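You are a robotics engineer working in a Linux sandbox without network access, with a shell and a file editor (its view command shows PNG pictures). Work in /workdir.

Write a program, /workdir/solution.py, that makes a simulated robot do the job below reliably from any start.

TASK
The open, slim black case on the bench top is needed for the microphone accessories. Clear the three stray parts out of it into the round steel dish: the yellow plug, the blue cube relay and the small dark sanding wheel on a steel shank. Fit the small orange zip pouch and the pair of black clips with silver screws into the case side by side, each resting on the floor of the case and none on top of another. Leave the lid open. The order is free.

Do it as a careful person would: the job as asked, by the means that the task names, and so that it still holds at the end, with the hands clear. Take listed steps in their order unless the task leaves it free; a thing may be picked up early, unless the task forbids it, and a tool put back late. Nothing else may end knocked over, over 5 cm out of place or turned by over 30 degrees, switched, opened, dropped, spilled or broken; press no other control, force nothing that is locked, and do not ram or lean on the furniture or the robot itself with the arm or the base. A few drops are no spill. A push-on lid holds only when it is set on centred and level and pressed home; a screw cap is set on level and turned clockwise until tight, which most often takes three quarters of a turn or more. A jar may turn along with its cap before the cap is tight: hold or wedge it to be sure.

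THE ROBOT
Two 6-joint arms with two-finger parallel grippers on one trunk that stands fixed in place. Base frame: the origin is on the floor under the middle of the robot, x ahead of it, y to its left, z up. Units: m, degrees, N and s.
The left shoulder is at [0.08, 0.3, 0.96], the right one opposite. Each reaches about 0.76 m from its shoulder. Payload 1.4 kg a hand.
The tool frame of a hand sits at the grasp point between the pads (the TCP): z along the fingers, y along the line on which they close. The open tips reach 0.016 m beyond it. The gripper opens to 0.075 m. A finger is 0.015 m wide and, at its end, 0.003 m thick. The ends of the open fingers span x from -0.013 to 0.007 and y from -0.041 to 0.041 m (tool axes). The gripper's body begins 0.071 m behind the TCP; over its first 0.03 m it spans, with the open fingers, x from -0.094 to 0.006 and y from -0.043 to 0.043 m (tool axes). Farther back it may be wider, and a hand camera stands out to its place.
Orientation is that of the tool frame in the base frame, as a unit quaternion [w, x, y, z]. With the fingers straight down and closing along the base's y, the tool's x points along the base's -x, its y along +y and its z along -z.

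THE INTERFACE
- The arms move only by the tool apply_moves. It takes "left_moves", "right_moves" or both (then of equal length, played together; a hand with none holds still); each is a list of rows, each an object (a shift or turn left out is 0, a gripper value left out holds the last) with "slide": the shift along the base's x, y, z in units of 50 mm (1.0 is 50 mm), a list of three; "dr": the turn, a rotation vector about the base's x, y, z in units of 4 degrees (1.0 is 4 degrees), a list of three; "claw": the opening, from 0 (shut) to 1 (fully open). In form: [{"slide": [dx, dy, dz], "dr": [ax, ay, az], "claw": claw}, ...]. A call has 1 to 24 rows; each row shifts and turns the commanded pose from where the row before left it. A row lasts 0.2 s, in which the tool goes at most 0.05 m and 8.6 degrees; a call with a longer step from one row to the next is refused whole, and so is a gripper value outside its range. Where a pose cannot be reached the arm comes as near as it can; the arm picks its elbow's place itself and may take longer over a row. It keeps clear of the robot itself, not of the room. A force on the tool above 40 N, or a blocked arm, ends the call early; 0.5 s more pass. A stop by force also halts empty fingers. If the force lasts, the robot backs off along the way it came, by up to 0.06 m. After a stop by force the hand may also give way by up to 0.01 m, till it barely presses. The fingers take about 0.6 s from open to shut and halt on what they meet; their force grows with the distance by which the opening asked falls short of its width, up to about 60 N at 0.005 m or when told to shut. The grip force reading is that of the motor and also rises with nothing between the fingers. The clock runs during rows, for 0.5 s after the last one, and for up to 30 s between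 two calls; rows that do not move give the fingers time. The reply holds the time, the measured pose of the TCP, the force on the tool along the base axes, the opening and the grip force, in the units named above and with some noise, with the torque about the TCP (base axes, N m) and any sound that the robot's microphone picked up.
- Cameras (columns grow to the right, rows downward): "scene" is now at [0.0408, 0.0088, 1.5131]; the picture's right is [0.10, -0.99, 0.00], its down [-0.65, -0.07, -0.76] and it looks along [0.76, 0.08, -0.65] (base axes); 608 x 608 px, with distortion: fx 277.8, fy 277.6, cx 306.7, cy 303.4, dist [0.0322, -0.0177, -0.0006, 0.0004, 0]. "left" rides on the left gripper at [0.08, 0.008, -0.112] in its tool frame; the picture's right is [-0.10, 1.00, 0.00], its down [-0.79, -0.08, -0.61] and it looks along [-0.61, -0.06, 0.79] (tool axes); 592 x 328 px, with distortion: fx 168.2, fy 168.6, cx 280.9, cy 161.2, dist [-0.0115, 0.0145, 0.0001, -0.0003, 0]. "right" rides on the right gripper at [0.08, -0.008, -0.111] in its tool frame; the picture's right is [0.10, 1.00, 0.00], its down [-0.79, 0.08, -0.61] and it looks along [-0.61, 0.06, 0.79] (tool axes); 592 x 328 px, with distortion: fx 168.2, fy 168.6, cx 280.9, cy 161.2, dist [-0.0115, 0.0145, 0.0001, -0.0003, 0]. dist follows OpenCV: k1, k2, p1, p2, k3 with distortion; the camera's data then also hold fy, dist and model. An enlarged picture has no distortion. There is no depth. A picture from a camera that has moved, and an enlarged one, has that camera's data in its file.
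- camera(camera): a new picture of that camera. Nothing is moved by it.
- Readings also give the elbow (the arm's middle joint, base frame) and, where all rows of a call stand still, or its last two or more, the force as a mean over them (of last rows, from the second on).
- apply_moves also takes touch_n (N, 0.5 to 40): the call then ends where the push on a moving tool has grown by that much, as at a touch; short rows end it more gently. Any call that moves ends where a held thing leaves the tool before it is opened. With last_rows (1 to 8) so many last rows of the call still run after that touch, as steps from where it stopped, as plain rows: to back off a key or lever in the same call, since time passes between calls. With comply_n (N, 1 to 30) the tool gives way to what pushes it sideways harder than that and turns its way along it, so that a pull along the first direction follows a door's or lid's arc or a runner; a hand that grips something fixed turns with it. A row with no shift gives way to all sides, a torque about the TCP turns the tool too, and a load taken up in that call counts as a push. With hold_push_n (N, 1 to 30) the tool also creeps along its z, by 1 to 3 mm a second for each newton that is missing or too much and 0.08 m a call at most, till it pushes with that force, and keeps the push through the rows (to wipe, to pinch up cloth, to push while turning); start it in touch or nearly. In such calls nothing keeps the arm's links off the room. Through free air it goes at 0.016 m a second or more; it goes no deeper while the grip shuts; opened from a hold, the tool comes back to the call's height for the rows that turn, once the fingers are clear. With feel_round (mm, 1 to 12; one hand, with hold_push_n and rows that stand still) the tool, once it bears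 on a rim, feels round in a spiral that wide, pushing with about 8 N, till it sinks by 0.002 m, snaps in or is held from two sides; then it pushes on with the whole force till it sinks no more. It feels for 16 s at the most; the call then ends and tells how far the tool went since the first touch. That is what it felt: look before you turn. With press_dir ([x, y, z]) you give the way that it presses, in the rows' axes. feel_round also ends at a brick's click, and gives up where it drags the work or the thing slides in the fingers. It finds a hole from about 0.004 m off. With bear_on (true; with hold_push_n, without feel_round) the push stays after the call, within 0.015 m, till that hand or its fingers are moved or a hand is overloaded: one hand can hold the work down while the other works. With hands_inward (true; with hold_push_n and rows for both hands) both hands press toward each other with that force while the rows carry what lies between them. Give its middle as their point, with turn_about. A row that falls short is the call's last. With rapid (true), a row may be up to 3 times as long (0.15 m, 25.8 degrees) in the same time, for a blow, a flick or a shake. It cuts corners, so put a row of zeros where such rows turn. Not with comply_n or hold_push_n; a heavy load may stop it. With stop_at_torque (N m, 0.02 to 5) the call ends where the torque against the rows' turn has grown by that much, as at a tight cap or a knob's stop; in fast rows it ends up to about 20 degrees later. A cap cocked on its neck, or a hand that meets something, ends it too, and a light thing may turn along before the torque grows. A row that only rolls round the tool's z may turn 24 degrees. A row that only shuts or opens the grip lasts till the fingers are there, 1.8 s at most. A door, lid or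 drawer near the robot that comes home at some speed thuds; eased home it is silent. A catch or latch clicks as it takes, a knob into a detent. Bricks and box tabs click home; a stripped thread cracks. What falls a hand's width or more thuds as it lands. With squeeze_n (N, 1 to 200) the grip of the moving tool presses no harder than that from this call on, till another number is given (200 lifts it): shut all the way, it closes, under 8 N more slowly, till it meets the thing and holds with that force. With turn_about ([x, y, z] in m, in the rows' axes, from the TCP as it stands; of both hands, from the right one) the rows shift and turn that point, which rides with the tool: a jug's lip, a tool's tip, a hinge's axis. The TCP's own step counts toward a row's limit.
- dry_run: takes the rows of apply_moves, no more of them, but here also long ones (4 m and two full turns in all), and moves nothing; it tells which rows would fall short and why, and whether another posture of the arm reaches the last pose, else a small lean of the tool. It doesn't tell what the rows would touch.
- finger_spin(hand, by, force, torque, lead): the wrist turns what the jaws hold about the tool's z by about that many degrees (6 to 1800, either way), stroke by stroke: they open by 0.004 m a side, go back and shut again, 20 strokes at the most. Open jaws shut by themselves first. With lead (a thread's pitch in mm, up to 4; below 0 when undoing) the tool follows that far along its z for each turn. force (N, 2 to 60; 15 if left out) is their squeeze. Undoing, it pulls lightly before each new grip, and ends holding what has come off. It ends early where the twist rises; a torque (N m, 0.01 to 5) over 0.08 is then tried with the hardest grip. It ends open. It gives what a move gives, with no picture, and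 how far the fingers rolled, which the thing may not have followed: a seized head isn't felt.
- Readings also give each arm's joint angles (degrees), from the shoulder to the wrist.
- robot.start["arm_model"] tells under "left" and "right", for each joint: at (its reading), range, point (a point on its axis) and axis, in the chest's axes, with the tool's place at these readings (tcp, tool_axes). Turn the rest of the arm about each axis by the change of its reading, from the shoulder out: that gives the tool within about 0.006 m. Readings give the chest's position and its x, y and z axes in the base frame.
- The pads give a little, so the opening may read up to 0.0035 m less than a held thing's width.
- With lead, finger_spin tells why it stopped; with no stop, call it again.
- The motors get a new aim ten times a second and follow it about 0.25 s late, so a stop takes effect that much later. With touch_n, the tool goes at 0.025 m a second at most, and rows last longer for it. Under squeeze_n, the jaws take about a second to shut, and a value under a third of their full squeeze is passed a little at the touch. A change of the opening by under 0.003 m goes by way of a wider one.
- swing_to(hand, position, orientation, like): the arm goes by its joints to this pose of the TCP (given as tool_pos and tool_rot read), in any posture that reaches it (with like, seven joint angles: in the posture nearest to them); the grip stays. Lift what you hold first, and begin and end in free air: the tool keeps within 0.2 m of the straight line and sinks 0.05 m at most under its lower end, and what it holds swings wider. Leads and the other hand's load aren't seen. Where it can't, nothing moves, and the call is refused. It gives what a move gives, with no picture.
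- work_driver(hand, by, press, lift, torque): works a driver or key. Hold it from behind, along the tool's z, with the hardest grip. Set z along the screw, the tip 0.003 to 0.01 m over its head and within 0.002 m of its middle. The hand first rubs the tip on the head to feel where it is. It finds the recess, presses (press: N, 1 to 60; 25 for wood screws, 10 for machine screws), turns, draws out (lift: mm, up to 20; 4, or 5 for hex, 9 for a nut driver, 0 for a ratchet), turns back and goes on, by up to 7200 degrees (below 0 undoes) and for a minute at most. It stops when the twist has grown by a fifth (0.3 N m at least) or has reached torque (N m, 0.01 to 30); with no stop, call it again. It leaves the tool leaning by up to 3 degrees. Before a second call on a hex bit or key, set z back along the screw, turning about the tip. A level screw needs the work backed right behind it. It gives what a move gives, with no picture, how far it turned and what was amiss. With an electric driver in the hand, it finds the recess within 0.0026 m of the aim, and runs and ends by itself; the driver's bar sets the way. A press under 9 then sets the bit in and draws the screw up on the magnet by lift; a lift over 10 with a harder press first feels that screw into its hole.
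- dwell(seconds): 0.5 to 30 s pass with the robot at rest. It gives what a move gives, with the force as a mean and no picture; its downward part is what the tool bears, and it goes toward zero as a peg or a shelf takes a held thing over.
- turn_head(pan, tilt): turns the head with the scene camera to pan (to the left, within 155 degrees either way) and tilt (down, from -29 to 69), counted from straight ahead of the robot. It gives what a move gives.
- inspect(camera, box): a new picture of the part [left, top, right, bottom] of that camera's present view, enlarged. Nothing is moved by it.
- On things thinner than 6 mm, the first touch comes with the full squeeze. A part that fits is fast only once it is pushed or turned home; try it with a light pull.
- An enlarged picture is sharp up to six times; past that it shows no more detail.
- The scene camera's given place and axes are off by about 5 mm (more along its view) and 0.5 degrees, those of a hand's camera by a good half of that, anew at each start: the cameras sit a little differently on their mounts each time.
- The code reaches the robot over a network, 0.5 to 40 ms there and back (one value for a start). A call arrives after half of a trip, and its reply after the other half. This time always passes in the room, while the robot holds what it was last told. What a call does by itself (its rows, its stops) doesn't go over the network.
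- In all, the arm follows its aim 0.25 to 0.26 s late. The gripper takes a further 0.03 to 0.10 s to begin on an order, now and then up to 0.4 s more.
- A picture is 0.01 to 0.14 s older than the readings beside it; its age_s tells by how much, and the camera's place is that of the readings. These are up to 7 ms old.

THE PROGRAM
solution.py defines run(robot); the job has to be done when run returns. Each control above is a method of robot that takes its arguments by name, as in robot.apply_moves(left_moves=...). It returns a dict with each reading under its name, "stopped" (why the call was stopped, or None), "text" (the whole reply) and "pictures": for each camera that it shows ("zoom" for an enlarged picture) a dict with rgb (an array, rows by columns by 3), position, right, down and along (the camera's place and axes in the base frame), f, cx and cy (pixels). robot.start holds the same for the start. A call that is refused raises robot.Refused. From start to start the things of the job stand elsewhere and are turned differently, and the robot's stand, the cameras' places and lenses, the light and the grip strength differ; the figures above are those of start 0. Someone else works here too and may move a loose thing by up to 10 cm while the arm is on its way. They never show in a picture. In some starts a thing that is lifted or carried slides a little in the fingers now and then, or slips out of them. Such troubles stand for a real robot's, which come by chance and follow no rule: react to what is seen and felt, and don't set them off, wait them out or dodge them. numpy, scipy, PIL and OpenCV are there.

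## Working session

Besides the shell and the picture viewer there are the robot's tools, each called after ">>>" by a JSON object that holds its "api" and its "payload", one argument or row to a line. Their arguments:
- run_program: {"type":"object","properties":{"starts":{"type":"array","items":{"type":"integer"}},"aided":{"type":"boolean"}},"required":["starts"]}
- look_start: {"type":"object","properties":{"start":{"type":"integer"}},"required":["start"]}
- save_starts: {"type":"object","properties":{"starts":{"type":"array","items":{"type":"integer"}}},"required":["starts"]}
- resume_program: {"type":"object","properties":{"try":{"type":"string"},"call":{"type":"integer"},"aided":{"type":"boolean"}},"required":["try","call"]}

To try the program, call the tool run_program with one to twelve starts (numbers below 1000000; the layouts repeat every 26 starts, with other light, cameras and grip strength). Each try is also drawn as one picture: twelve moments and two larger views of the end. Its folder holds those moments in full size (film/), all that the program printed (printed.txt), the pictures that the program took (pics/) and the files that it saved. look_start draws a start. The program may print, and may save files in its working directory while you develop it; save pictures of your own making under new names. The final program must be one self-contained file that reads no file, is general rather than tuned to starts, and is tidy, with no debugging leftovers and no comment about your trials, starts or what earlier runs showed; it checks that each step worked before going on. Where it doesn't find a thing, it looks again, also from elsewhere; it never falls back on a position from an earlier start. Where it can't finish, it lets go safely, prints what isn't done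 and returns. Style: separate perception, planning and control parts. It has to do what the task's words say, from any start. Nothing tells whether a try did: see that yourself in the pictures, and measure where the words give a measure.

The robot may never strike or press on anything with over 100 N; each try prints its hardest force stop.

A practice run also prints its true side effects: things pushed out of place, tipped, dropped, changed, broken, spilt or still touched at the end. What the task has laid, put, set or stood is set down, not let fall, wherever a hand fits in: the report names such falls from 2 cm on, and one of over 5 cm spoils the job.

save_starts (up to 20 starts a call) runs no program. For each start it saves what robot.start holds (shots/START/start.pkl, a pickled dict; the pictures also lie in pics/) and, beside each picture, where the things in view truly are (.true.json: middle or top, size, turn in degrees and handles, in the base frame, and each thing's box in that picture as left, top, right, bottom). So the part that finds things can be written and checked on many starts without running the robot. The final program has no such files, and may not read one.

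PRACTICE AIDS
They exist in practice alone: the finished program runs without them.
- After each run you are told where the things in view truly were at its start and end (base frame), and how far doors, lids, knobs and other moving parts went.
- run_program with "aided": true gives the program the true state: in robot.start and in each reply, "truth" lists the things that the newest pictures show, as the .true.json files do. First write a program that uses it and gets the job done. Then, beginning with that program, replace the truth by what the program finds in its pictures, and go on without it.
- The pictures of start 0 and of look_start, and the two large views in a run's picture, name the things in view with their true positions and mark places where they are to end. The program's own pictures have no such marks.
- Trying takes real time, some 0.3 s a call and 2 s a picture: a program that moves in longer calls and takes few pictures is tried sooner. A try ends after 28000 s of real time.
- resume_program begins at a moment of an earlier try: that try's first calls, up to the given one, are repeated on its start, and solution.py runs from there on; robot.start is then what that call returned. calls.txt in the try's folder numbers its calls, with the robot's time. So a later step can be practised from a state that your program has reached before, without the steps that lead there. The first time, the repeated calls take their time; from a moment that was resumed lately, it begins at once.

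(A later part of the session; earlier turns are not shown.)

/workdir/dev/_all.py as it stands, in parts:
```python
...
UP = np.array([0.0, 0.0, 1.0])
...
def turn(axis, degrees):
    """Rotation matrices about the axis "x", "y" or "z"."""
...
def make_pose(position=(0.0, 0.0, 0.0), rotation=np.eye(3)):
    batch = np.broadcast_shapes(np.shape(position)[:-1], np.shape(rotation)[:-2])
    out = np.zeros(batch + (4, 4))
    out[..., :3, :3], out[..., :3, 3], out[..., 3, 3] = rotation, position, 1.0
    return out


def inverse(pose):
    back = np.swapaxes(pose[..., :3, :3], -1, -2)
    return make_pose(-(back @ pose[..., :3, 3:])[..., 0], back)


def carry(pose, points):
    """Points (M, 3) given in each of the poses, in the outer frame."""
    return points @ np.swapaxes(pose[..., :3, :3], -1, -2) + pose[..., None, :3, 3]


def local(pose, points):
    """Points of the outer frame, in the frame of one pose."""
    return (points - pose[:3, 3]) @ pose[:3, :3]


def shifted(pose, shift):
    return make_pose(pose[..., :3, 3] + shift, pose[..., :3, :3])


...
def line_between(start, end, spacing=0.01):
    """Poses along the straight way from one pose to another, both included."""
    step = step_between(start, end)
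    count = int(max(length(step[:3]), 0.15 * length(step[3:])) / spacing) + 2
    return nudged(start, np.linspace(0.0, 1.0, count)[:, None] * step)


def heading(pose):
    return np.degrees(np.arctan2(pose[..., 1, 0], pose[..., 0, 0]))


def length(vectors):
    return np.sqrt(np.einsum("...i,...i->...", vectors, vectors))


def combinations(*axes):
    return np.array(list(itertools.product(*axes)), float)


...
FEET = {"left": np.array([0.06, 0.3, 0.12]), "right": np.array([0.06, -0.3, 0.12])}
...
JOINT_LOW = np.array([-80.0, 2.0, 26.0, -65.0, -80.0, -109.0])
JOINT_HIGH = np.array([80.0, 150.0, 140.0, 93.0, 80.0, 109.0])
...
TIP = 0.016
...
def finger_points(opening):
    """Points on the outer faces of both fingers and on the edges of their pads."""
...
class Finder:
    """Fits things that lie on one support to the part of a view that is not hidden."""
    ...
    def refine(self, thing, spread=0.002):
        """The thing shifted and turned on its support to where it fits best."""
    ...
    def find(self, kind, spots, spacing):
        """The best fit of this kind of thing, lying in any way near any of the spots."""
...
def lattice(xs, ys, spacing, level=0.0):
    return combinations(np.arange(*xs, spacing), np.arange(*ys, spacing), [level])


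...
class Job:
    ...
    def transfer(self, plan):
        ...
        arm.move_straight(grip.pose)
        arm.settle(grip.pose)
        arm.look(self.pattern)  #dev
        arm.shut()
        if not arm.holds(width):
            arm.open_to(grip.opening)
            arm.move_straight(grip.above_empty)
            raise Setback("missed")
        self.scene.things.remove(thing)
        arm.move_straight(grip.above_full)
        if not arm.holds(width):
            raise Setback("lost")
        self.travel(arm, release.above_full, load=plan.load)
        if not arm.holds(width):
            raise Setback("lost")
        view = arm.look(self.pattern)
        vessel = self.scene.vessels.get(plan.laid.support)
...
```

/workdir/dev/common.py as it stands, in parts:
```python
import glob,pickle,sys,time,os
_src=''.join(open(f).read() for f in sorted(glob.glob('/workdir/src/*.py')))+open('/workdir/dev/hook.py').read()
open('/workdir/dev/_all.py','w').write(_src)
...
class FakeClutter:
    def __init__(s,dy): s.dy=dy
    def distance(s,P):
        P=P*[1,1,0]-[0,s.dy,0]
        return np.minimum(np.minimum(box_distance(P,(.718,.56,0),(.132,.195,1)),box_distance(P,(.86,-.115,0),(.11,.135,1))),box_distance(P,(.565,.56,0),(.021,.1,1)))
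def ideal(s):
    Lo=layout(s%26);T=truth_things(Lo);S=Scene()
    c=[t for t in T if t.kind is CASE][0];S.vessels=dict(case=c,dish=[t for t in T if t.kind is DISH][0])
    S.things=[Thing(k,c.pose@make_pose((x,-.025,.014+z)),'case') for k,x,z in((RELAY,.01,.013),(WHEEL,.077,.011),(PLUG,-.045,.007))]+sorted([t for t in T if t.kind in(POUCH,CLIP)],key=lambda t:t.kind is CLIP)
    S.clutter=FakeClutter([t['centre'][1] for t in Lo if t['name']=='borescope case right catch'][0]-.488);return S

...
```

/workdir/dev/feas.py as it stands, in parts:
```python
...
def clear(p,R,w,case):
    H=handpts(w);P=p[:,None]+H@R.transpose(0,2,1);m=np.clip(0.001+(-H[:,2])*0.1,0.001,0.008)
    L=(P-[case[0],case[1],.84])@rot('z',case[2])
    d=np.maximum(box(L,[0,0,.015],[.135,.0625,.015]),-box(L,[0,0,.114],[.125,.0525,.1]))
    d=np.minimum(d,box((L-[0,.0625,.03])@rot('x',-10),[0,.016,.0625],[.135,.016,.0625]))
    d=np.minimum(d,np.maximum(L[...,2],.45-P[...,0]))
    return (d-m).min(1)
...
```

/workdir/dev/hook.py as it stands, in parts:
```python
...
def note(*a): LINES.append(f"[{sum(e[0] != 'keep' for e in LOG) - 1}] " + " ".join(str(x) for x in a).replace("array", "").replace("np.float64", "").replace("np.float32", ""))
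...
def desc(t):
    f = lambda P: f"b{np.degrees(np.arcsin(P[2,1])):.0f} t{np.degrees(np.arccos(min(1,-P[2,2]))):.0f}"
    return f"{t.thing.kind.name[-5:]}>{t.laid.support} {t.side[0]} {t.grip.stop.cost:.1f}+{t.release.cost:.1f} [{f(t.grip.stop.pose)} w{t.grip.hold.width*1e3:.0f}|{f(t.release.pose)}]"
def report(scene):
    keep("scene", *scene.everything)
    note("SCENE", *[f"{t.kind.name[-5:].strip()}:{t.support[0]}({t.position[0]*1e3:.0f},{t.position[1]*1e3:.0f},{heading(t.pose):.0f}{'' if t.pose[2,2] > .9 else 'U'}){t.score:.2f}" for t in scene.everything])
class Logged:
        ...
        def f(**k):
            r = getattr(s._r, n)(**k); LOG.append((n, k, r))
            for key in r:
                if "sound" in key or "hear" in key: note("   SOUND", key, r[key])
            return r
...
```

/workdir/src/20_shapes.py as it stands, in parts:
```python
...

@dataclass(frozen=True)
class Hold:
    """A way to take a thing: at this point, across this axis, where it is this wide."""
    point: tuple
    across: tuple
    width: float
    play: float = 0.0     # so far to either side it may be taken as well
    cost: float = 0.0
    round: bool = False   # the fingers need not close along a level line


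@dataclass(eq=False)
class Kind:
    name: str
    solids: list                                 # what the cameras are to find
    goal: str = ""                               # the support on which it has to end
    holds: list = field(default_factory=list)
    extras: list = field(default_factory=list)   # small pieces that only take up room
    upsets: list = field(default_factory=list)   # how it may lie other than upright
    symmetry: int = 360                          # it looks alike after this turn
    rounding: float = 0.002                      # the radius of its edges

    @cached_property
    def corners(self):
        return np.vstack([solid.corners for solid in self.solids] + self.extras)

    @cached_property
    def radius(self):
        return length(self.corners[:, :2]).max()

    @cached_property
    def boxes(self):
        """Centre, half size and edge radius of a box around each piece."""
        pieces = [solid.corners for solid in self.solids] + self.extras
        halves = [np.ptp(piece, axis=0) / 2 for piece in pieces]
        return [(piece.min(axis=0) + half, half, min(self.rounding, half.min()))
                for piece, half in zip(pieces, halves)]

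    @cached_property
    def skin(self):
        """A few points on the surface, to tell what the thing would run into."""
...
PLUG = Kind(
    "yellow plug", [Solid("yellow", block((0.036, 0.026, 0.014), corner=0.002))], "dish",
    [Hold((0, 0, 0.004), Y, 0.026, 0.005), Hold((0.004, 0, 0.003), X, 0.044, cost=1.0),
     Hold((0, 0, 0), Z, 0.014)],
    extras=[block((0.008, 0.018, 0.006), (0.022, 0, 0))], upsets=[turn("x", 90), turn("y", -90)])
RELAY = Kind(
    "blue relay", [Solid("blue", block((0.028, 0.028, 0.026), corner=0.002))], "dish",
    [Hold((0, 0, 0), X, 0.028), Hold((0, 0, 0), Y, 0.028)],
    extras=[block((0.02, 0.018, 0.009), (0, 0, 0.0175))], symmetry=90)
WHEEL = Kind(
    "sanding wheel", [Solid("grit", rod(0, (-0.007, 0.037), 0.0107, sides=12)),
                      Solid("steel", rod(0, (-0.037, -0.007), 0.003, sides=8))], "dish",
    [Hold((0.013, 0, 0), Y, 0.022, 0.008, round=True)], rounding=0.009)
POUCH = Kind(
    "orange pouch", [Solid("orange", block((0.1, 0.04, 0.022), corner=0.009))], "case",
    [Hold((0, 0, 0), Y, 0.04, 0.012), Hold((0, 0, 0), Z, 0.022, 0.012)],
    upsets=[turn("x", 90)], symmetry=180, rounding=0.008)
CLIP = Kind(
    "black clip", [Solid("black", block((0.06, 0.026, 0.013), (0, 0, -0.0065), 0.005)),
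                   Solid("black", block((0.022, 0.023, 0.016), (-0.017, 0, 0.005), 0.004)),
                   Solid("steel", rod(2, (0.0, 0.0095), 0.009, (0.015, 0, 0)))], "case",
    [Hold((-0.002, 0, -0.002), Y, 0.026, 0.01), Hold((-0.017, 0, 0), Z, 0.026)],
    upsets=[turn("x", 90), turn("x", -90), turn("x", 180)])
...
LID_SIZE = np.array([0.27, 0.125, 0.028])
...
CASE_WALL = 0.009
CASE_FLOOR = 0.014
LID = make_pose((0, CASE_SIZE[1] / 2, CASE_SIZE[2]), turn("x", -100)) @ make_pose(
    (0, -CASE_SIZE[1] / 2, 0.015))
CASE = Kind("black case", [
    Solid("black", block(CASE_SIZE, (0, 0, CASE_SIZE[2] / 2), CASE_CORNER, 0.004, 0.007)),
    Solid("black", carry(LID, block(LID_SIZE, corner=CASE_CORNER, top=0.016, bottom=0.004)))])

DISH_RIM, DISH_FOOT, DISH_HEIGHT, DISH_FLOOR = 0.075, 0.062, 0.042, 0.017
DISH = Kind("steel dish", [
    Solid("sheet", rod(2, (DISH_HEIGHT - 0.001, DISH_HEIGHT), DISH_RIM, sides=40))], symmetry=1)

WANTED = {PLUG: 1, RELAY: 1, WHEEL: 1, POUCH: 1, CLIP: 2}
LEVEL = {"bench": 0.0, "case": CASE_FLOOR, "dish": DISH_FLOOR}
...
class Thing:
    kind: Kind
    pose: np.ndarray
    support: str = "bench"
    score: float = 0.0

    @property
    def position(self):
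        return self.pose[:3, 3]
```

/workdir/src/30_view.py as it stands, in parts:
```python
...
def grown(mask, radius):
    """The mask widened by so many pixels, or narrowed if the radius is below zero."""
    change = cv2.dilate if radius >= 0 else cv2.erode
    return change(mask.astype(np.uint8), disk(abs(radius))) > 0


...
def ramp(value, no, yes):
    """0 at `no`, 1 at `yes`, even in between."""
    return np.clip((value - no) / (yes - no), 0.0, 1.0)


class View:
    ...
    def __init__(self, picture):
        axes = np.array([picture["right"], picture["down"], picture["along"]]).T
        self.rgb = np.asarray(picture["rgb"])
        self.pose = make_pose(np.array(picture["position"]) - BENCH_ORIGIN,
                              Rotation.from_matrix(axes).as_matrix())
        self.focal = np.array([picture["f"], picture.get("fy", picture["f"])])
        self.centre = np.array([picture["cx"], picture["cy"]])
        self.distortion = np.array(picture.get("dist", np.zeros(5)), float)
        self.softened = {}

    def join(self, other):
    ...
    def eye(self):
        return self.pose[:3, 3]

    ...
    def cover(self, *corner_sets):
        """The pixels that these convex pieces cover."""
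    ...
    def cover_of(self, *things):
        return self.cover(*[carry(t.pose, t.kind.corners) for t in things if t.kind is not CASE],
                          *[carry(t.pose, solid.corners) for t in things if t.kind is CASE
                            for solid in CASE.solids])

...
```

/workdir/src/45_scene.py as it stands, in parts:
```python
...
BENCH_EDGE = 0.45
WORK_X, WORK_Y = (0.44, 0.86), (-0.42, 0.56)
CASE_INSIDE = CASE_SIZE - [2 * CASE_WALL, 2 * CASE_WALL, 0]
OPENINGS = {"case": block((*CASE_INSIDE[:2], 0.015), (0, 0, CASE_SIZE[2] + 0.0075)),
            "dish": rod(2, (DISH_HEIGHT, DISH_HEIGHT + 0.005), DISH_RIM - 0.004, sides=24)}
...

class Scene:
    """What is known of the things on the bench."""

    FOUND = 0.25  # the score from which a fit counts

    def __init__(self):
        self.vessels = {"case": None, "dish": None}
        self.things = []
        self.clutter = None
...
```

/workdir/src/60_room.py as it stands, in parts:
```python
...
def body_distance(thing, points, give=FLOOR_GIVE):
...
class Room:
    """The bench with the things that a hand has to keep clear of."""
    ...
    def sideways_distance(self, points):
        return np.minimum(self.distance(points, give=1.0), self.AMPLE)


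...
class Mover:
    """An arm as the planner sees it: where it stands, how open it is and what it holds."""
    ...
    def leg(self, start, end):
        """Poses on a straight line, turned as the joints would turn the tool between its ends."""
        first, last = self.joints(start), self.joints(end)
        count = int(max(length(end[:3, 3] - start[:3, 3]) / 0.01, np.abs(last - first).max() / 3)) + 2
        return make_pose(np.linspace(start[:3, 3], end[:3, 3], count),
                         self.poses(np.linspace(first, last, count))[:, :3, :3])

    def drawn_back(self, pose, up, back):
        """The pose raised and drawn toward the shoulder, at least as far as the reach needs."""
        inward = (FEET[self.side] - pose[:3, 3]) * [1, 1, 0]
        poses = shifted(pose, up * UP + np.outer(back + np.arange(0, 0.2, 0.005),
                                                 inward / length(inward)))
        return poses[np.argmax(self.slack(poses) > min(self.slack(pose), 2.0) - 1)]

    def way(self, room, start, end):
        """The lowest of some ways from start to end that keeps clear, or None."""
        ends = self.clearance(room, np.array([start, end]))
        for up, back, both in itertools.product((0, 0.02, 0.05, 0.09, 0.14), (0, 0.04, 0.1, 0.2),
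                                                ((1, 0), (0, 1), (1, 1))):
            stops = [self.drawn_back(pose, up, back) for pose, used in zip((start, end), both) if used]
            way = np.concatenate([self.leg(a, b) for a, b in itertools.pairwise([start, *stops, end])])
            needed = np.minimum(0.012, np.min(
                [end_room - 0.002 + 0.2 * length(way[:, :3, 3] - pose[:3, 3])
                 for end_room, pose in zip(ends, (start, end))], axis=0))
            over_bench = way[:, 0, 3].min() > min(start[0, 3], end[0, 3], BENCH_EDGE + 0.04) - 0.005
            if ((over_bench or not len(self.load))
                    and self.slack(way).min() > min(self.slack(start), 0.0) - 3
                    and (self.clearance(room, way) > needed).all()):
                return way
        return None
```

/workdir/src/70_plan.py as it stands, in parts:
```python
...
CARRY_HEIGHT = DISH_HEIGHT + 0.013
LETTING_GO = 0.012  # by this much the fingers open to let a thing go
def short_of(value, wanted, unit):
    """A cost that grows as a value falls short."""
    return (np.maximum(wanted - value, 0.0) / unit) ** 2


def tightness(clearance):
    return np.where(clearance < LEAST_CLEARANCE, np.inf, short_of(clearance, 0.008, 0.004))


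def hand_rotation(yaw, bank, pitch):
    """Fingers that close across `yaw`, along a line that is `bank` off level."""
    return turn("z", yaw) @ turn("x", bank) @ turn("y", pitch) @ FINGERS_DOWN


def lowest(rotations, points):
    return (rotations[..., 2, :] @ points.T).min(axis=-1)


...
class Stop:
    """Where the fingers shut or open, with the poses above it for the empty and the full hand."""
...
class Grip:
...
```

View /workdir/v/a.png

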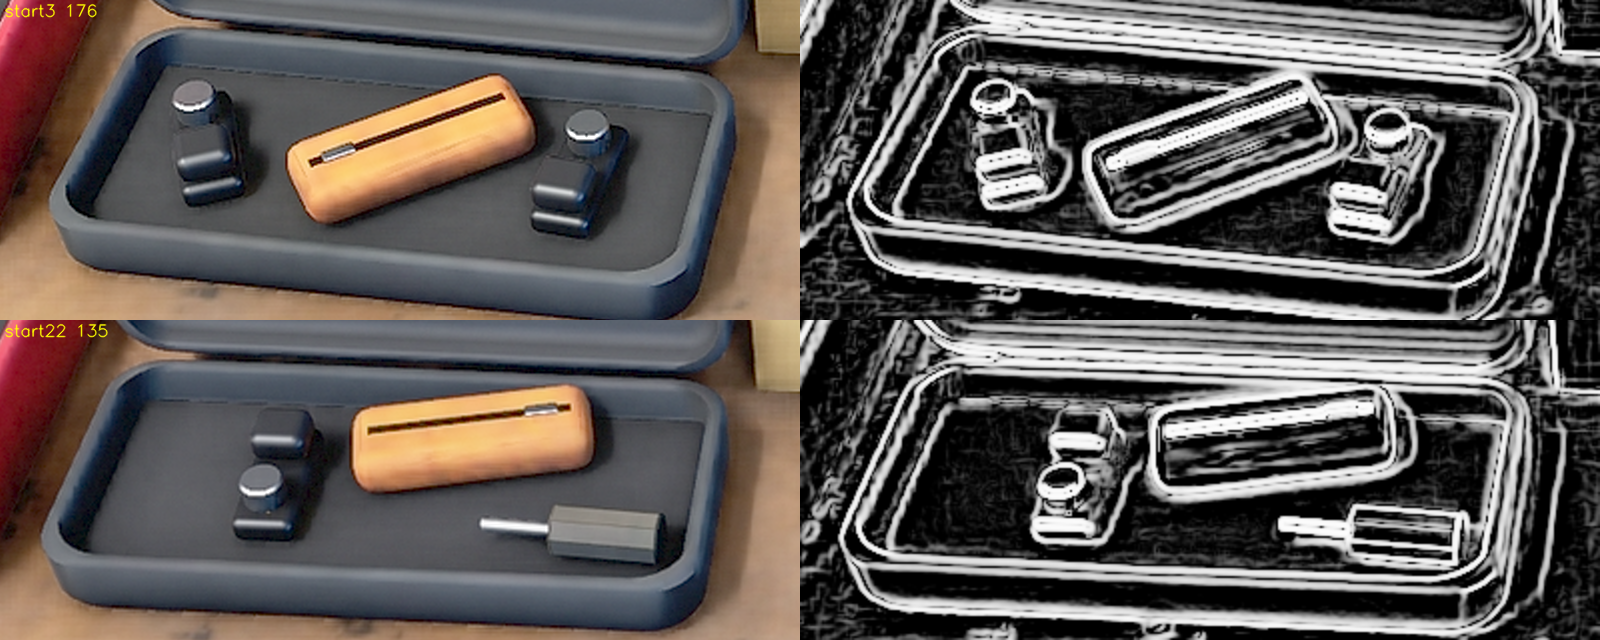

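```bash
cd /workdir && cp -r src /tmp/src_v1 && python3 - <<'E'
def sub(p,old,new):
    p='src/'+p;s=open(p).read();assert s.count(old)==1,(p,old,s.count(old));open(p,'w').write(s.replace(old,new))
def cut(p,a,b,new):
    p='src/'+p;s=open(p).read();i=s.index(a);j=s.index(b,i) if b else len(s);open(p,'w').write(s[:i]+new+s[j:])
import inspect
open('dev/ed.py','w').write('''def sub(p,old,new):
    p='/workdir/src/'+p;s=open(p).read();assert s.count(old)==1,(p,old,s.count(old));open(p,'w').write(s.replace(old,new))
def cut(p,a,b,new):
    p='/workdir/src/'+p;s=open(p).read();i=s.index(a);j=s.index(b,i) if b else len(s);open(p,'w').write(s[:i]+new+s[j:])
''')
sub('20_shapes.py','''    round: bool = False   # the fingers need not close along a level line
''','''    leeway: float = 1.0   # how readily it comes square in fingers that close askew
    floor: float = 0.0    # the fingertips stay this far above its support
''')
sub('20_shapes.py','0.022, 0.008, round=True)','0.022, 0.008, leeway=2.0)')
sub('20_shapes.py','''top=0.016, bottom=0.004)))])
''','''top=0.016, bottom=0.004)))],
    holds=[Hold((x, 0, 0.026), X, CASE_WALL, 0.02, 0.0, 0.6, CASE_FLOOR) for x in (-0.1305, 0.1305)]
    + [Hold((0, -0.058, 0.026), Y, CASE_WALL, 0.04, 0.0, 0.6, CASE_FLOOR)]
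    + [Hold(tuple(carry(LID, np.array([[x, -0.052, 0]]))[0]), tuple(LID[:3, 2]), LID_SIZE[2],
            cost=3.0, leeway=0.5) for x in (-0.08, 0.0, 0.08)])
''')
sub('20_shapes.py','''WANTED = {''','''VESSELS = {"case": CASE, "dish": DISH}
WANTED = {CASE: 1, DISH: 1, ''')
sub('20_shapes.py','''    score: float = 0.0
''','''    score: float = 0.0  # how well it fits a picture; 0 while it is only expected here
''')
sub('30_view.py','''        self.softened = {}
''','''        self.hidden = None  # the pixels that the robot covers or that lie off the bench
        self.softened = {}
''')
cut('45_scene.py','class Scene:',None,'''def spots_on(support, vessel, spacing):
    """A grid of places on the bench, or on the floor of the vessel that is this support."""
    if support == "bench":
        return lattice(WORK_X, WORK_Y, spacing)
    x, y = OPENINGS[support].max(axis=0)[:2] - 0.008
    spots = lattice((-x, x), (-y, y), spacing, LEVEL[support])
    return carry(vessel.pose, spots[length(spots[:, :2]) < x] if support == "dish" else spots)


def apart(thing, other):
    """How far a corner of one thing lies, at the most, from the nearest corner of the other."""
    mine, theirs = (carry(t.pose, t.kind.corners) for t in (thing, other))
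    return length(mine[:, None] - theirs).min(axis=1).max()


@dataclass
class Layout:
    """Things on the bench, among them the case and the dish."""
    things: list = field(default_factory=list)
    clutter: Clutter = None

    def vessel(self, support):
        return next((thing for thing in self.things if thing.kind is VESSELS.get(support)), None)

    def parts(self, support=None):
        """The small things: all of them, or those on one support."""
        return [t for t in self.things if t.kind.goal and support in (None, t.support)]

    def missing(self):
        return [kind for kind, count in WANTED.items()
                for _ in range(count - sum(thing.kind is kind for thing in self.things))]


class Scene(Layout):
    """The layout as the cameras have shown it."""

    FOUND = 0.25     # the score from which a fit counts anywhere
    EXPECTED = 0.12  # and where the thing was expected

    def finder(self, view, support, target):
        """A finder to which all is hidden that the other known things explain or conceal."""
        hidden = view.hidden | grown(view.cover_of(*[t for t in self.parts() if t is not target]), 3)
        home = self.vessel(support)
        for vessel in map(self.vessel, VESSELS):
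            if vessel not in (None, home, target) and (
                    not home or length(vessel.position - view.eye) < length(home.position - view.eye)):
                hidden |= view.cover_of(vessel)
        if home:
            hidden |= ~view.cover(carry(home.pose, OPENINGS[support]))
        if support == "case" and local(home.pose @ LID, view.eye)[2] > 0:
            hidden |= view.cover(carry(home.pose, CASE.solids[1].corners))
        return Finder(view, support, hidden)

    def recheck(self, view, thing, spread=0.002):
        """The thing as it fits near its known place, or None if the view hardly shows that."""
        finder = self.finder(view, thing.support, thing)
        return finder.refine(thing, spread) if finder.in_sight(thing) > 0.5 else None

    def search(self, view, kind, known=None):
        """The best fit of a kind of thing on any support."""
        fits = [Thing(kind, make_pose())]
        spacing = 0.008 if kind is CASE else 0.003
        for support in ["bench"] + [name for name in VESSELS if kind.goal and self.vessel(name)]:
            finder = self.finder(view, support, known)
            spots = spots_on(support, self.vessel(support), spacing)
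            if self.clutter and support == "bench":
                spots = spots[self.clutter.distance(spots) > 0]
            fit = finder.find(kind, spots, spacing)
            if fit.score > 0 and finder.in_sight(fit) > 0.55:
                fits.append(fit)
        return max(fits, key=lambda fit: fit.score)

    def move(self, thing, fit):
        """Notes the new place of a thing; what lies in it is expected to have gone along."""
        for part in self.parts():
            if self.vessel(part.support) is thing:
                part.pose, part.score = fit.pose @ inverse(thing.pose) @ part.pose, 0.0
        thing.pose, thing.support, thing.score = fit.pose, fit.support, fit.score

    def doubt_what_differs(self, view):
        for thing in self.things:
            fit = self.recheck(view, thing) if thing.score else None
            if fit and (fit.score < 0.7 * thing.score or apart(thing, fit) > 0.0015):
                thing.score = 0.0

    def clear_up(self, view, least=FOUND):
        """Looks for the things that are in doubt and for those that are missing."""
        for thing in self.things:
            if not thing.score:
                near, far = self.recheck(view, thing, 0.004), self.search(view, thing.kind, thing)
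                note("   clear", thing.kind.name, near and round(near.score, 2), round(far.score, 2), far.support, (far.position - thing.position)[:2] * 1e3)  #dev
                if apart(far, thing) < 0.02 and (not near or far.score > near.score):
                    near = far
                if near and near.score > max(self.EXPECTED, 0.65 * far.score):
                    self.move(thing, near)
                elif far.score > (least if near else 1.5 * least):
                    self.move(thing, far)
        for kind in self.missing():
            fit = self.search(view, kind)
            if fit.score > least:
                self.things.append(fit)

    def find_again(self, views, thing):
        """Whether views from the working arm show the thing in its place; None if none can tell.
        If they show it elsewhere, it is noted there."""
        fits = [fit for fit in (self.recheck(view, thing) for view in views) if fit]
        if not fits:
            return None
        if any(fit.score > 0.7 * self.EXPECTED and apart(fit, thing) < 0.009 for fit in fits):
            return True
        far = max((self.search(view, thing.kind, thing) for view in views), key=lambda fit: fit.score)
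        note("   again", thing.kind.name, [(round(f.score, 2), round(apart(f, thing) * 1e3)) for f in fits], round(far.score, 2), round(apart(far, thing) * 1e3))  #dev
        if far.score > 1.3 * self.FOUND and apart(far, thing) > 0.015:
            self.move(thing, far)
        return False


''')
sub('45_scene.py','(-0.42, 0.56)','(-0.42, 0.6)')
cut('60_room.py','@dataclass\nclass Room:','    def distance(','''class Room(Layout):
    """A layout, as it is or as it will be, that a hand has to keep clear of."""

    AMPLE = 0.04  # greater distances are not told apart

    def without(self, *things):
        return replace(self, things=[t for t in self.things if t not in things])

    def adding(self, *things):
        return replace(self, things=self.things + list(things))

    def with_case_at(self, pose):
        shift = pose @ inverse(self.vessel("case").pose)
        return replace(self, things=[
            replace(t, pose=shift @ t.pose) if t.kind is CASE or t.support == "case" else t
            for t in self.things])

    def in_sight(self, eye, points):
        """Which of the points no wall and no lid hides from the eye."""
        rays = (eye - points) / np.maximum(eye[2] - points[:, 2:], 0.01)
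        heights = np.concatenate([np.arange(0.004, 0.04, 0.004), np.arange(0.04, 0.17, 0.015)])
        along = np.minimum(heights, eye[2] - points[:, 2:])[..., None] * rays[:, None]
        return np.all([body_distance(vessel, points[:, None] + along).min(axis=1) > 0.001
                       for vessel in map(self.vessel, VESSELS) if vessel]
                      + [points[:, 2] < eye[2]], axis=0)

''')
cut('60_room.py','    def way(self',None,'''    def detours(self, start, end):
        """Lists of poses that lead from start to end, the short and low ones first."""
        def effort(stops):
            points = np.array(stops)[:, :3, 3]
            return length(np.diff(points, axis=0)).sum() + 3 * bool(len(self.load)) * points[:, 2].max()

        yield [start, end]
        detours, rng = [], np.random.default_rng(0)
        for up, back in combinations((0, 0.02, 0.05, 0.09, 0.14, 0.18), (0, 0.04, 0.1, 0.2))[1:]:
            first, last = self.drawn_back(start, up, back), self.drawn_back(end, up, back)
            detours += [[start, first, end], [start, last, end], [start, first, last, end]]
        joints = np.linspace(self.joints(start), self.joints(end), 300)
        joints = np.clip(rng.normal(joints, [15, 15, 20, 15, 15, 25]), JOINT_LOW, JOINT_HIGH)
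        detours += [[start, via, end] for via in self.poses(joints) if 0.05 < via[2, 3] < 0.3]
        yield from sorted(detours, key=effort)

    def way(self, room, start, end):
        """Poses on a clear way from start to end, or None. A load stays over the bench."""
        ends = self.clearance(room, np.array([start, end]))
        nearest = min(start[0, 3], end[0, 3], BENCH_EDGE + 0.04) - 0.005 if len(self.load) else 0.25
        for stops in self.detours(start, end):
            way = np.concatenate([self.leg(a, b) for a, b in itertools.pairwise(stops)])
            needed = np.minimum(0.012 + 0.06 * (way[:, 2, 3] - 0.08).clip(0, 0.15), np.min(
                [end_room - 0.002 + 0.2 * length(way[:, :3, 3] - pose[:3, 3])
                 for end_room, pose in zip(ends, (start, end))], axis=0))
            if (way[:, 0, 3].min() > nearest
                    and self.slack(way).min() > min(self.slack(start), 0.0) - 3
                    and (self.clearance(room, way) > needed).all()):
                return way
        return None


''')
cut('70_plan.py','@dataclass\nclass Transfer:',None,'''@dataclass
class Transfer:
    side: str
    thing: Thing
    grip: Grip
    release: Stop
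    laid: Thing

    @property
    def cost(self):
        return self.grip.stop.cost + self.release.cost

    @property
    def load(self):
        return carry(self.grip.in_hand, self.thing.kind.skin)


def cost_of(transfer):
    return transfer.cost if transfer else np.inf


def cheapest(transfers):
    best = min(transfers, key=cost_of, default=None)
    return best if np.isfinite(cost_of(best)) else None


def rate_poses(mover, room, poses, costs, count):
    """The costs with those of reach and room added; only the best so many are looked into."""
    slack = mover.slack(poses)
    costs = np.where(slack < 0, np.inf, costs + short_of(slack, 10.0, 10.0))
    best = np.argsort(costs)[:min(count, np.isfinite(costs).sum())]
    rated = np.full(len(costs), np.inf)
    rated[best] = costs[best] + tightness(mover.clearance(room, poses[best]))
    return rated


def way_up(mover, room, stop, rise):
    """The pose so far above a stop with the freest way to it; the stop gets that way's cost."""
    closing, along = stop.pose[:3, 1], stop.pose[:3, 2]
    tops = [shifted(stop.pose, way * rise / way[2])
            for way in (UP - closing * closing[2], UP - along, -along)]
    tops.append(mover.drawn_back(stop.pose, rise, 0.0))
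    lines = np.linspace(stop.pose, np.array(tops), 10)
    clearance = replace(mover, opening=stop.opening).clearance(room, lines)
    costs = tightness(clearance).mean(axis=0) + tightness(clearance[-1] - 0.003)
    costs[mover.slack(lines[-1]) < -2] = np.inf
    stop.cost += costs.min()
    return tops[costs.argmin()]


def add_empty_way(mover, room, stop, thing):
    top = max(carry(thing.pose, thing.kind.corners)[:, 2].max() + 0.013, CARRY_HEIGHT)
    stop.above_empty = way_up(mover, room, stop, min(top - LEVEL[thing.support], 0.06))


def add_full_way(mover, room, stop, thing, grip):
    loaded = replace(mover, load=carry(grip.in_hand, thing.kind.skin))
    stop.above_full = way_up(loaded, room, stop, CARRY_HEIGHT - LEVEL[thing.support])


def grips_by(mover, room, thing, hold):
    """The best grip by this hold for each side from which, and each slant at which, it is taken."""
    across = thing.pose[:3, :3] @ hold.across
    if abs(across[2]) > 0.3:
        return
    square = np.degrees(np.arctan2(across[1], across[0])) - 90
    groups = (1, -1), range(-60, 61, 5)
    side, pitch, skew, bank, aside = combinations(
        *groups, (-15, 0, 15), range(-30, 31, 5), (-1, 0, 1) if hold.play else (0,)).T
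    yaw, slope = square + 90 * (1 - side), side * np.degrees(np.arcsin(across[2]))
    rotations = hand_rotation(yaw + skew, slope + bank, pitch)
    points = carry(thing.pose, np.array([hold.point])) + np.outer(aside * hold.play,
                                                                  turn("z", square)[:, 0])
    tip, up_the_pad = np.array([0.001, 0.0, TIP]), np.array([-0.35, 0.0, -1.0])
    tip_height = (LEVEL[thing.support] + hold.floor + 0.002
                  - lowest(rotations, finger_points(hold.width) - tip))
    depth = np.minimum((points[:, 2] - tip_height) / (rotations[:, 2] @ up_the_pad), 0.02)
    pads = tip + np.outer(depth, up_the_pad)
    poses = make_pose(points - (rotations @ pads[..., None])[..., 0], rotations)
    costs = (hold.cost + (bank / 10 / hold.leeway) ** 2 + (skew / 11 / min(hold.leeway, 1)) ** 2
             + (pitch / 50) ** 2 + 0.5 * aside**2 + short_of(depth, 0.006, 0.003))
    costs = rate_poses(mover, room, poses, np.where(depth < 0.002, np.inf, costs), 2500)
    by_group = costs.reshape(len(groups[0]) * len(groups[1]), -1)
    for k in by_group.argmin(axis=1) + np.arange(0, by_group.size, by_group.shape[1]):
        if np.isfinite(costs[k]):
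            squared = hand_rotation(yaw[k], slope[k], pitch[k])
            in_hand = inverse(make_pose(points[k] - squared @ pads[k], squared)) @ thing.pose
            yield Grip(Stop(poses[k], mover.opening, costs[k]), hold, pitch[k], in_hand)


def find_grips(mover, room, thing):
    best = {}
    for hold, spare in itertools.product(thing.kind.holds, (0.011, 0.018)):
        for grip in grips_by(replace(mover, opening=hold.width + spare), room, thing, hold):
            key = hold, grip.pitch, (grip.in_hand[:3, :3] @ hold.across)[1] > 0
            if key not in best or grip.stop.cost < best[key].stop.cost:
                best[key] = grip
    for grip in best.values():
        add_empty_way(mover, room, grip.stop, thing)
        if thing.kind is not CASE:
            add_full_way(mover, room.without(thing), grip.stop, thing, grip)
    return [grip for grip in best.values() if np.isfinite(grip.stop.cost)]


def find_places(room, thing, support, rng):
    """Poses in which the thing could lie in a vessel, with costs for being cramped, for
    wasting room and for lying askew in the case."""
    vessel = room.vessel(support)
    spots, yaws = spots_on(support, vessel, 0.003), rng.uniform(0, 360, 4000)
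    rotations = turn("z", yaws + heading(vessel.pose) - heading(thing.pose)) @ thing.pose[:3, :3]
    poses = make_pose(rng.choice(spots, 4000) + UP * thing.kind.depth(rotations[0]), rotations)
    clearance = room.sideways_distance(carry(poses, thing.kind.skin)).min(axis=1)
    clearance -= 0.002 if support == "dish" else 0.008
    fitting = np.flatnonzero(clearance > 0)[:1200]
    probes = spots[::7] + UP * 0.012
    free = room.sideways_distance(probes).clip(0, None) ** 2
    beside = body_distance(Thing(thing.kind, make_pose()), carry(inverse(poses[fitting]), probes))
    left = np.minimum(free, beside.clip(0, None) ** 2).sum(axis=1)
    costs = short_of(clearance, 0.007, 0.006) + (support == "case") * np.sin(np.radians(2 * yaws)) ** 2
    return Places(support, poses[fitting], costs[fitting] + 4 * (left.max(initial=0) - left) / free.sum())


def releases_for(mover, room, thing, grip, places, rng):
    """The best ways in which a hand with this grip could let go at one of the places."""
    count, leeway = 6000, grip.hold.leeway
    chosen = rng.integers(len(places.poses), size=count)
    bank, tilt = rng.normal(0, 13 * leeway, count), rng.normal(0, 7, count)
    level = (places.poses @ inverse(grip.in_hand))[chosen]
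    yaw = np.degrees(np.arctan2(level[:, 1, 1], level[:, 0, 1])) - 90
    rotations = hand_rotation(yaw, bank, grip.pitch + tilt)
    mover = replace(mover, opening=grip.hold.width + LETTING_GO)
    under = np.vstack([carry(grip.in_hand, thing.kind.corners), finger_points(grip.hold.width)])
    middle = grip.in_hand[:3, 3]
    drop = -lowest(rotations, under - middle) - thing.kind.depth(thing.pose[:3, :3])
    poses = make_pose(places.poses[chosen, :3, 3] + np.outer(drop, UP) - rotations @ middle, rotations)
    costs = places.costs[chosen] + (bank / 18 / leeway) ** 2 + (tilt / 12) ** 2 + (drop / 0.007) ** 2
    costs = rate_poses(mover, room, poses, np.where(drop > 0.012, np.inf, costs), 200)
    return [Transfer(mover.side, thing, grip, Stop(poses[k], mover.opening, costs[k]),
                     Thing(thing.kind, places.poses[chosen[k]], places.support))
            for k in np.argsort(costs)[:3] if np.isfinite(costs[k])]


def plan_transfer(mover, room, thing, grips, places, rng):
    """The best way to take the thing by one of the grips to one of the places, or None."""
    if not len(places.poses):
        return None
    room = room.without(thing)
    transfers = sorted((transfer for grip in grips for transfer
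                        in releases_for(mover, room, thing, grip, places, rng)), key=cost_of)[:40]
    for transfer in transfers:
        add_empty_way(mover, room.adding(transfer.laid), transfer.release, transfer.laid)
        add_full_way(mover, room, transfer.release, transfer.laid, transfer.grip)
    transfers = [t for t in sorted(transfers, key=cost_of)[:6] if np.isfinite(t.cost)]
    for count, transfer in enumerate(transfers, 1):
        loaded = replace(mover, opening=transfer.grip.hold.width, load=transfer.load)
        way = loaded.way(room, transfer.grip.stop.above_full, transfer.release.above_full)
        climbed = np.inf if way is None else way[:, 2, 3].max() - way[[0, -1], 2, 3].max()
        transfer.release.cost += climbed / 0.02
        if climbed < 0.005:
            return cheapest(transfers[:count])
    return cheapest(transfers)


def plan_slide(mover, room, pose):
    """The best way to slide the case, with what lies in it, to this pose, or None."""
    rooms = room, room.with_case_at(pose)
    case, slid = (each.vessel("case") for each in rooms)
    course = slid.position - case.position
    slides = []
    for grip in find_grips(mover, rooms[0], case) + [
            replace(grip, stop=replace(grip.stop, pose=case.pose @ inverse(pose) @ grip.stop.pose))
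            for grip in find_grips(mover, rooms[1], slid)]:
        lever = np.cross(course / length(course), grip.stop.pose[:3, 3] - case.position)[2]
        stops = []
        for each, there in zip(rooms, (case, slid)):
            stop = Stop(there.pose @ inverse(case.pose) @ grip.stop.pose, grip.stop.opening, 0.0)
            stop.cost = rate_poses(replace(mover, opening=stop.opening), each, stop.pose[None],
                                   np.array([grip.stop.cost / 2 + (lever / 0.06) ** 2]), 1)[0]
            add_empty_way(mover, each, stop, there)
            stops.append(stop)
        slides.append(Transfer(mover.side, case, replace(grip, stop=stops[0]), stops[1],
                               Thing(CASE, pose)))
    return cheapest(slides)


def plan_look(mover, room, mount, targets, rng):
    """Poses from which the hand's camera shows many of the target points, the best first,
    each with the points that it shows."""
    joints = rng.uniform(JOINT_LOW + 4, JOINT_HIGH - 4, (60000, 6))
    poses = mover.poses(joints)
    keep = ((poses[:, 0, 3] > 0.4) & (np.abs(poses[:, 2, 3] - 0.2) < 0.1) & (poses[:, 2, 2] < -0.4)
            & (length(poses[:, :3, 3] - targets.mean(axis=0)) < 0.4))
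    poses = poses[keep][:1500]
    poses = poses[mover.clearance(room, poses) > 0.03]
    points = carry(inverse(poses @ mount), targets)
    x, y = np.moveaxis(points[..., :2] / np.maximum(points[..., 2:], 1e-3), -1, 0)
    shown = (np.abs(x) < 1.3) & (y > -0.8) & (y < np.where(np.abs(x) > 0.75, 0.6, -0.2))
    eyes = (poses @ mount)[:, :3, 3]
    rays = eyes[:, None] - targets
    worth = rays[..., 2] / length(rays) * ramp(length(rays), 0.6, 0.25)
    likely = np.argsort(-(shown * worth).sum(axis=1))[:200]
    for k in likely:
        shown[k] &= room.in_sight(eyes[k], targets)
    best = likely[np.argsort(-(shown * worth)[likely].sum(axis=1))[:5]]
    return [(poses[k], shown[k]) for k in best if shown[k].any()]


''')
sub('70_plan.py','''@dataclass
class Transfer:''','''@dataclass
class Places:
    """Poses in which a thing may be laid on a support, and what each would cost."""
    support: str
    poses: np.ndarray
    costs: np.ndarray


@dataclass
class Transfer:''')
sub('70_plan.py','''    keep = ((poses[:, 0, 3] > 0.4) & (np.abs(poses[:, 2, 3] - 0.2) < 0.1) & (poses[:, 2, 2] < -0.4)
            & (length(poses[:, :3, 3] - targets.mean(axis=0)) < 0.4))
    poses = poses[keep][:1500]
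''','''    poses = poses[(poses[:, 0, 3] > 0.4) & (np.abs(poses[:, 2, 3] - 0.2) < 0.1)
                  & (poses[:, 2, 2] < -0.4)
                  & (length(poses[:, :3, 3] - targets.mean(axis=0)) < 0.4)][:1500]
''')
E
cat > src/75_steps.py <<'E'
# ======================================================================================
# Planning: what to do next
# ======================================================================================

def lies_well(room, thing):
    """Whether the thing is where it has to end; in the case it must rest on nothing but the floor."""
    if thing.support != thing.kind.goal:
        return False
    earlier = replace(room, things=room.things[:room.things.index(thing)]).adding(room.vessel("case"))
    return thing.support == "dish" or earlier.sideways_distance(
        carry(thing.pose, thing.kind.skin)).min() > -0.002


def path_of_case(room, pose):
    return [Thing(CASE, each) for each in line_between(room.vessel("case").pose, pose, 0.02)[1:]]


def gap_to(path, thing):
    points = carry(thing.pose, thing.kind.corners) * [1, 1, 0]
    return min(body_distance(case, points + UP * height, 0.0).min()
               for case in path for height in (0.01, 0.04))


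class Planner:
    """Chooses the next transfer. It may go by way of the bench, to change the grip or the hand,
    and the case is drawn nearer for a while if the hands cannot work in it where it stands."""

    EASY = 7.0      # a transfer up to this cost is taken without a search for a better one
    AWKWARD = 9.0   # a grip beyond this cost is a reason to draw the case nearer
    DETOUR = 3.0    # the cost of laying a thing on the bench in between

    def __init__(self, movers, room, rng):
        self.movers, self.room, self.rng = movers, room, rng

    def next_transfer(self, home):
        """`home` is where the case stood before it was slid, or None."""
        undone = [thing for thing in self.room.parts() if not lies_well(self.room, thing)]
        if not undone:
            return self.slide_home(home)
        if max(self.stray_costs(self.room), default=0.0) > self.AWKWARD:
            transfer = self.draw_case_nearer()
            if transfer:
                return transfer
        for kinds in ((RELAY, WHEEL, PLUG), (POUCH,), (CLIP,)):
            things = [thing for kind in kinds for thing in undone if thing.kind is kind]
            transfer = self.best_transfer(things)
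            if transfer:
                return transfer
        return self.make_room(undone) or self.slide_home(home)

    def transfer_to(self, room, thing, places):
        return cheapest(plan_transfer(mover, room, thing, find_grips(mover, room, thing), places,
                                      self.rng) for mover in self.movers)

    def goal_places(self, room, thing):
        return find_places(room.without(thing), thing, thing.kind.goal, self.rng)

    def best_transfer(self, things):
        transfers = []
        for thing in things:
            transfers.append(self.transfer_to(self.room, thing, self.goal_places(self.room, thing)))
            if cost_of(transfers[-1]) < self.EASY:
                return transfers[-1]
        for thing in things:
            transfers.append(self.by_the_bench(thing, self.room))
            if cost_of(transfers[-1]) < self.EASY + self.DETOUR:
                break
        return cheapest(transfers)

    def bench_places(self, room, thing, count):
        """Roomy places near the front of the bench."""
        yaws = self.rng.uniform(0, 360, 3000)
        spots = self.rng.uniform([BENCH_EDGE, -0.3, 0], [BENCH_EDGE + 0.13, 0.5, 0], (3000, 3))
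        poses = make_pose(spots + UP * thing.kind.depth(thing.pose[:3, :3]),
                          turn("z", yaws) @ thing.pose[:3, :3])
        skins = carry(poses, thing.kind.skin)
        to_edge = skins[..., 0].min(axis=1) - BENCH_EDGE - (0.02 if thing.kind is WHEEL else 0.0)
        clearance = np.minimum(room.without(thing).sideways_distance(skins).min(axis=1), to_edge)
        roomy = np.flatnonzero(clearance > 0.018)[:count]
        return Places("bench", poses[roomy], short_of(clearance[roomy], 0.035, 0.015))

    def by_the_bench(self, thing, later, keep_free=()):
        """A transfer to a place on the bench from which, in the later room, it gets to its goal."""
        goals = self.goal_places(later, thing)
        places = self.bench_places(self.room.adding(*keep_free), thing, 400)
        firsts = []
        for mover in self.movers:
            grips = sorted(find_grips(mover, self.room, thing), key=lambda grip: grip.stop.cost)[:12]
            for zone in np.array_split(np.argsort(places.poses[:, 1, 3]), 5) * 3:
                some = self.rng.permutation(zone)[:8]
                firsts.append(plan_transfer(mover, self.room, thing, grips, Places(
                    "bench", places.poses[some], places.costs[some]), self.rng))
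        best = None
        for first in sorted(filter(None, firsts), key=cost_of):
            first.release.cost += self.DETOUR
            if first.cost + 1.5 < cost_of(best):
                first.release.cost += cost_of(self.transfer_to(
                    later.without(thing).adding(first.laid), first.laid, goals))
                best = cheapest([best, first])
        return best

    def make_room(self, undone):
        """Takes a thing out of the case again if the others cannot be laid beside it."""
        if not any(thing.kind.goal == "case" for thing in undone):
            return None
        return cheapest(self.by_the_bench(thing, self.room) for thing in self.room.parts("case"))

    def another_release(self, transfer):
        """A new end for a transfer whose thing is in the hand; at worst it is put back."""
        mover = next(mover for mover in self.movers if mover.side == transfer.side)
        thing = transfer.thing
        options = [self.bench_places(self.room, thing, 400)]
        if transfer.laid.support != "bench":
            options.insert(0, self.goal_places(self.room, thing))
        for places in options:
            other = plan_transfer(mover, self.room, thing, [transfer.grip], places, self.rng)
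            if other:
                return other
        return replace(transfer, release=transfer.grip.stop, laid=replace(thing, score=0.0))

    def stray_costs(self, room):
        """For each stray part in the case, the cost of its best grip if it lay there alone."""
        bare = room.without(*room.parts())
        return [min((grip.stop.cost for mover in self.movers
                     for grip in find_grips(mover, bare.adding(thing), thing)), default=30.0)
                for thing in room.parts("case") if thing.kind.goal != "case"]

    def case_poses(self, pose, shifts):
        """Of these shifts of a pose, those to which the case can slide, with what is in its way."""
        for shift in shifts:
            path = path_of_case(self.room, shifted(pose, shift))
            clutter = [self.room.clutter.distance(carry(case.pose, CASE.skin)).min() for case in path]
            dish = [gap_to([case], self.room.vessel("dish")) for case in path]
            if min(dish) > min(dish[0] - 0.001, 0.015) and min(clutter) > -0.003:
                yield path[-1].pose, [t for t in self.room.parts("bench") if gap_to(path, t) < 0.015]

    def step_toward(self, pose, in_the_way):
        """The slide of the case to this pose, or else a transfer that clears its way."""
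        room = self.room.without(*in_the_way)
        slide = cheapest(plan_slide(mover, room, pose) for mover in self.movers)
        if not slide or not in_the_way:
            return slide
        later = self.room.without(*self.room.parts("case")).with_case_at(pose)
        clearing = (self.by_the_bench(thing, later, path_of_case(room, pose)) for thing in in_the_way)
        return next(filter(None, clearing), None)

    def draw_case_nearer(self):
        def hardship(room):
            return sum(cost + 10 * (cost > self.AWKWARD - 2) for cost in self.stray_costs(room))

        case = self.room.vessel("case")
        most = carry(case.pose, CASE.solids[0].corners)[:, 0].min() - BENCH_EDGE - 0.018
        if most < 0.015:
            return None
        shifts = combinations(-most * np.array([0.35, 0.7, 1.0]), (0, 0.035, -0.035, 0.07, -0.07), [0])
        options = [(hardship(self.room.with_case_at(pose)) + self.DETOUR * len(in_the_way)
                    + np.abs(pose[:2, 3] - case.position[:2]) @ [10, 30], pose, in_the_way)
                   for pose, in_the_way in self.case_poses(case.pose, shifts)]
        now = hardship(self.room)
        note("   nearer", round(now, 1), [(round(o[0], 1), (o[1][:2, 3] * 1e3).round(), len(o[2])) for o in sorted(options, key=lambda o: o[0])[:3]])  #dev
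        steps = (self.step_toward(pose, in_the_way) for cost, pose, in_the_way
                 in sorted(options, key=lambda option: option[0])[:4] if cost < now)
        return next(filter(None, steps), None)

    def slide_home(self, home):
        if home is None or apart(self.room.vessel("case"), Thing(CASE, home)) < 0.03:
            return None
        shifts = combinations((-0.005, -0.02), (0, 0.015, -0.015), [0])
        steps = (self.step_toward(*option) for option in self.case_poses(home, shifts))
        return next(filter(None, steps), None)


E
python3 - <<'E'
p='/workdir/dev/common.py';s=open(p).read()
s=s.replace("S.vessels=dict(case=c,dish=[t for t in T if t.kind is DISH][0])\n    S.things=[","S.things=[c,[t for t in T if t.kind is DISH][0]]\n    S.things+=[")
open(p,'w').write(s)
p='/workdir/dev/hook.py';s=open(p).read()
s=s.replace("scene.everything","scene.things").replace("""{t.laid.support} {t.side[0]}""","""{t.laid.support}({t.laid.position[0]*1e3:.0f},{t.laid.position[1]*1e3:.0f}) {t.side[0]}""")
open(p,'w').write(s)
E
cat > dev/plan1.py <<'E'
from common import *
rng=np.random.default_rng(0)
for s in map(int,sys.argv[1:]):
    S=ideal(s);t0=time.time();o='';home=None;LINES.clear()
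    for _ in range(18):
        t=Planner([Mover(k,make_pose()) for k in FEET],Room(S.things,S.clutter),rng).next_transfer(home)
        if t is None: break
        o+=' | '+(desc(t) if t.cost>6 or t.thing.kind is CASE else f'{t.thing.kind.name[-5:]}>{t.laid.support[0]} {t.side[0]}{t.cost:.0f}')
        if t.thing.kind is CASE:
            home=t.thing.pose if home is None else home;S.move(t.thing,t.laid)
        else: S.things.remove(t.thing);S.things.append(t.laid)
    R=Room(S.things,S.clutter)
    print(s,f'{time.time()-t0:.0f}s','UNDONE',[t.kind.name for t in S.parts() if not lies_well(R,t)],o,*LINES[:1],flush=True)
E
cd dev; export OMP_NUM_THREADS=1 OPENBLAS_NUM_THREADS=1; (timeout 550 python3 plan1.py 0 13 10 & timeout 550 python3 plan1.py 21 24 5; wait)
```

```text
0 42s UNDONE []  | relay>b l5 | relay>d r1 |  plug>bench(543,-32) l 1.7+5.1 [b0 t30 w44|b0 t31] |  plug>d r2 | wheel>bench(542,3) l 5.6+6.0 [b-25 t25 w22|b-16 t16] | wheel>d r4 | pouch>c l3 |  clip>c l1 |  clip>c l1
21 68s UNDONE []  |  clip>b l5 | pouch>bench(495,368) l 0.9+6.2 [b0 t45 w40|b-5 t46] |  clip>b l6 |  case>bench(532,150) l 5.2+4.8 [b15 t29 w9|b15 t29] | relay>d r3 | wheel>d r3 |  plug>dish(502,-221) l 2.8+5.4 [b0 t50 w44|b-7 t57] | pouch>c l1 |  clip>c l1 |  clip>c l1 |  case>bench(660,150) l 1.9+2.6 [b-10 t22 w9|b-10 t22] [-1]    nearer 42.4 [((11.6), ([532., 150.]), 3), ((12.2), ([572., 150.]), 3), ((12.9), ([532., 115.]), 3)]
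13 43s UNDONE []  | pouch>b l5 |  clip>b r6 |  case>bench(607,241) l 0.9+0.6 [b-5 t21 w9|b-5 t21] | relay>d l3 | wheel>d l6 |  plug>d l6 | pouch>c l1 |  clip>c l2 |  clip>b r6 |  clip>c l3 |  case>bench(691,241) l 0.7+0.8 [b-5 t11 w9|b-5 t11] [-1]    nearer 81.4 [((11.4), ([607., 241.]), 2), ((12.5), ([607., 206.]), 2), ((13.8), ([634., 241.]), 2)]
24 224s UNDONE []  | pouch>bench(533,-41) l 6.2+7.1 [b5 t35 w40|b8 t38] |  clip>b l5 |  case>bench(605,148) l 2.8+2.8 [b0 t45 w9|b0 t45] |  plug>d r5 | relay>bench(488,-116) l 1.9+5.9 [b-5 t30 w28|b0 t34] | relay>d r1 | wheel>bench(509,-276) l 2.6+9.7 [b-5 t45 w22|b46 t63] | wheel>d r2 | pouch>c r2 |  clip>c l3 |  clip>bench(565,19) l 0.4+14.2 [b0 t30 w26|b13 t33] |  clip>bench(552,-53) l 3.7+15.6 [b5 t35 w26|b-6 t39] |  clip>bench(528,-7) r 0.2+13.2 [b0 t25 w26|b0 t25] |  clip>bench(512,10) r 0.2+12.7 [b0 t25 w26|b-0 t25] |  clip>bench(534,-18) r 0.3+13.1 [b0 t25 w26|b-6 t27] |  clip>bench(520,-26) r 1.0+12.6 [b-5 t25 w26|b-0 t25] |  clip>case(626,179) l 3.6+7.5 [b15 t25 w26|b18 t42] |  case>bench(690,148) l 2.2+2.2 [b0 t45 w9|b0 t45] [-1]    nearer 82.1 [((12.5), ([605., 148.]), 2), ((12.7), ([605., 183.]), 2), ((16.3), ([632., 183.]), 2)]
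10 210s UNDONE ['blue relay', 'sanding wheel', 'yellow plug', 'orange pouch', 'black clip', 'black clip']  |  clip>bench(514,-164) l 1.0+9.1 [b0 t45 w26|b-1 t48] |  clip>bench(511,-13) l 2.2+12.0 [b10 t27 w26|b0 t25] |  clip>bench(507,-60) r 1.2+16.6 [b10 t14 w26|b-2 t13] [-1]    nearer 75.7 [((12.9), ([546., 206.]), 3), ((14.5), ([546., 171.]), 3), ((15.0), ([572., 206.]), 3)]
```

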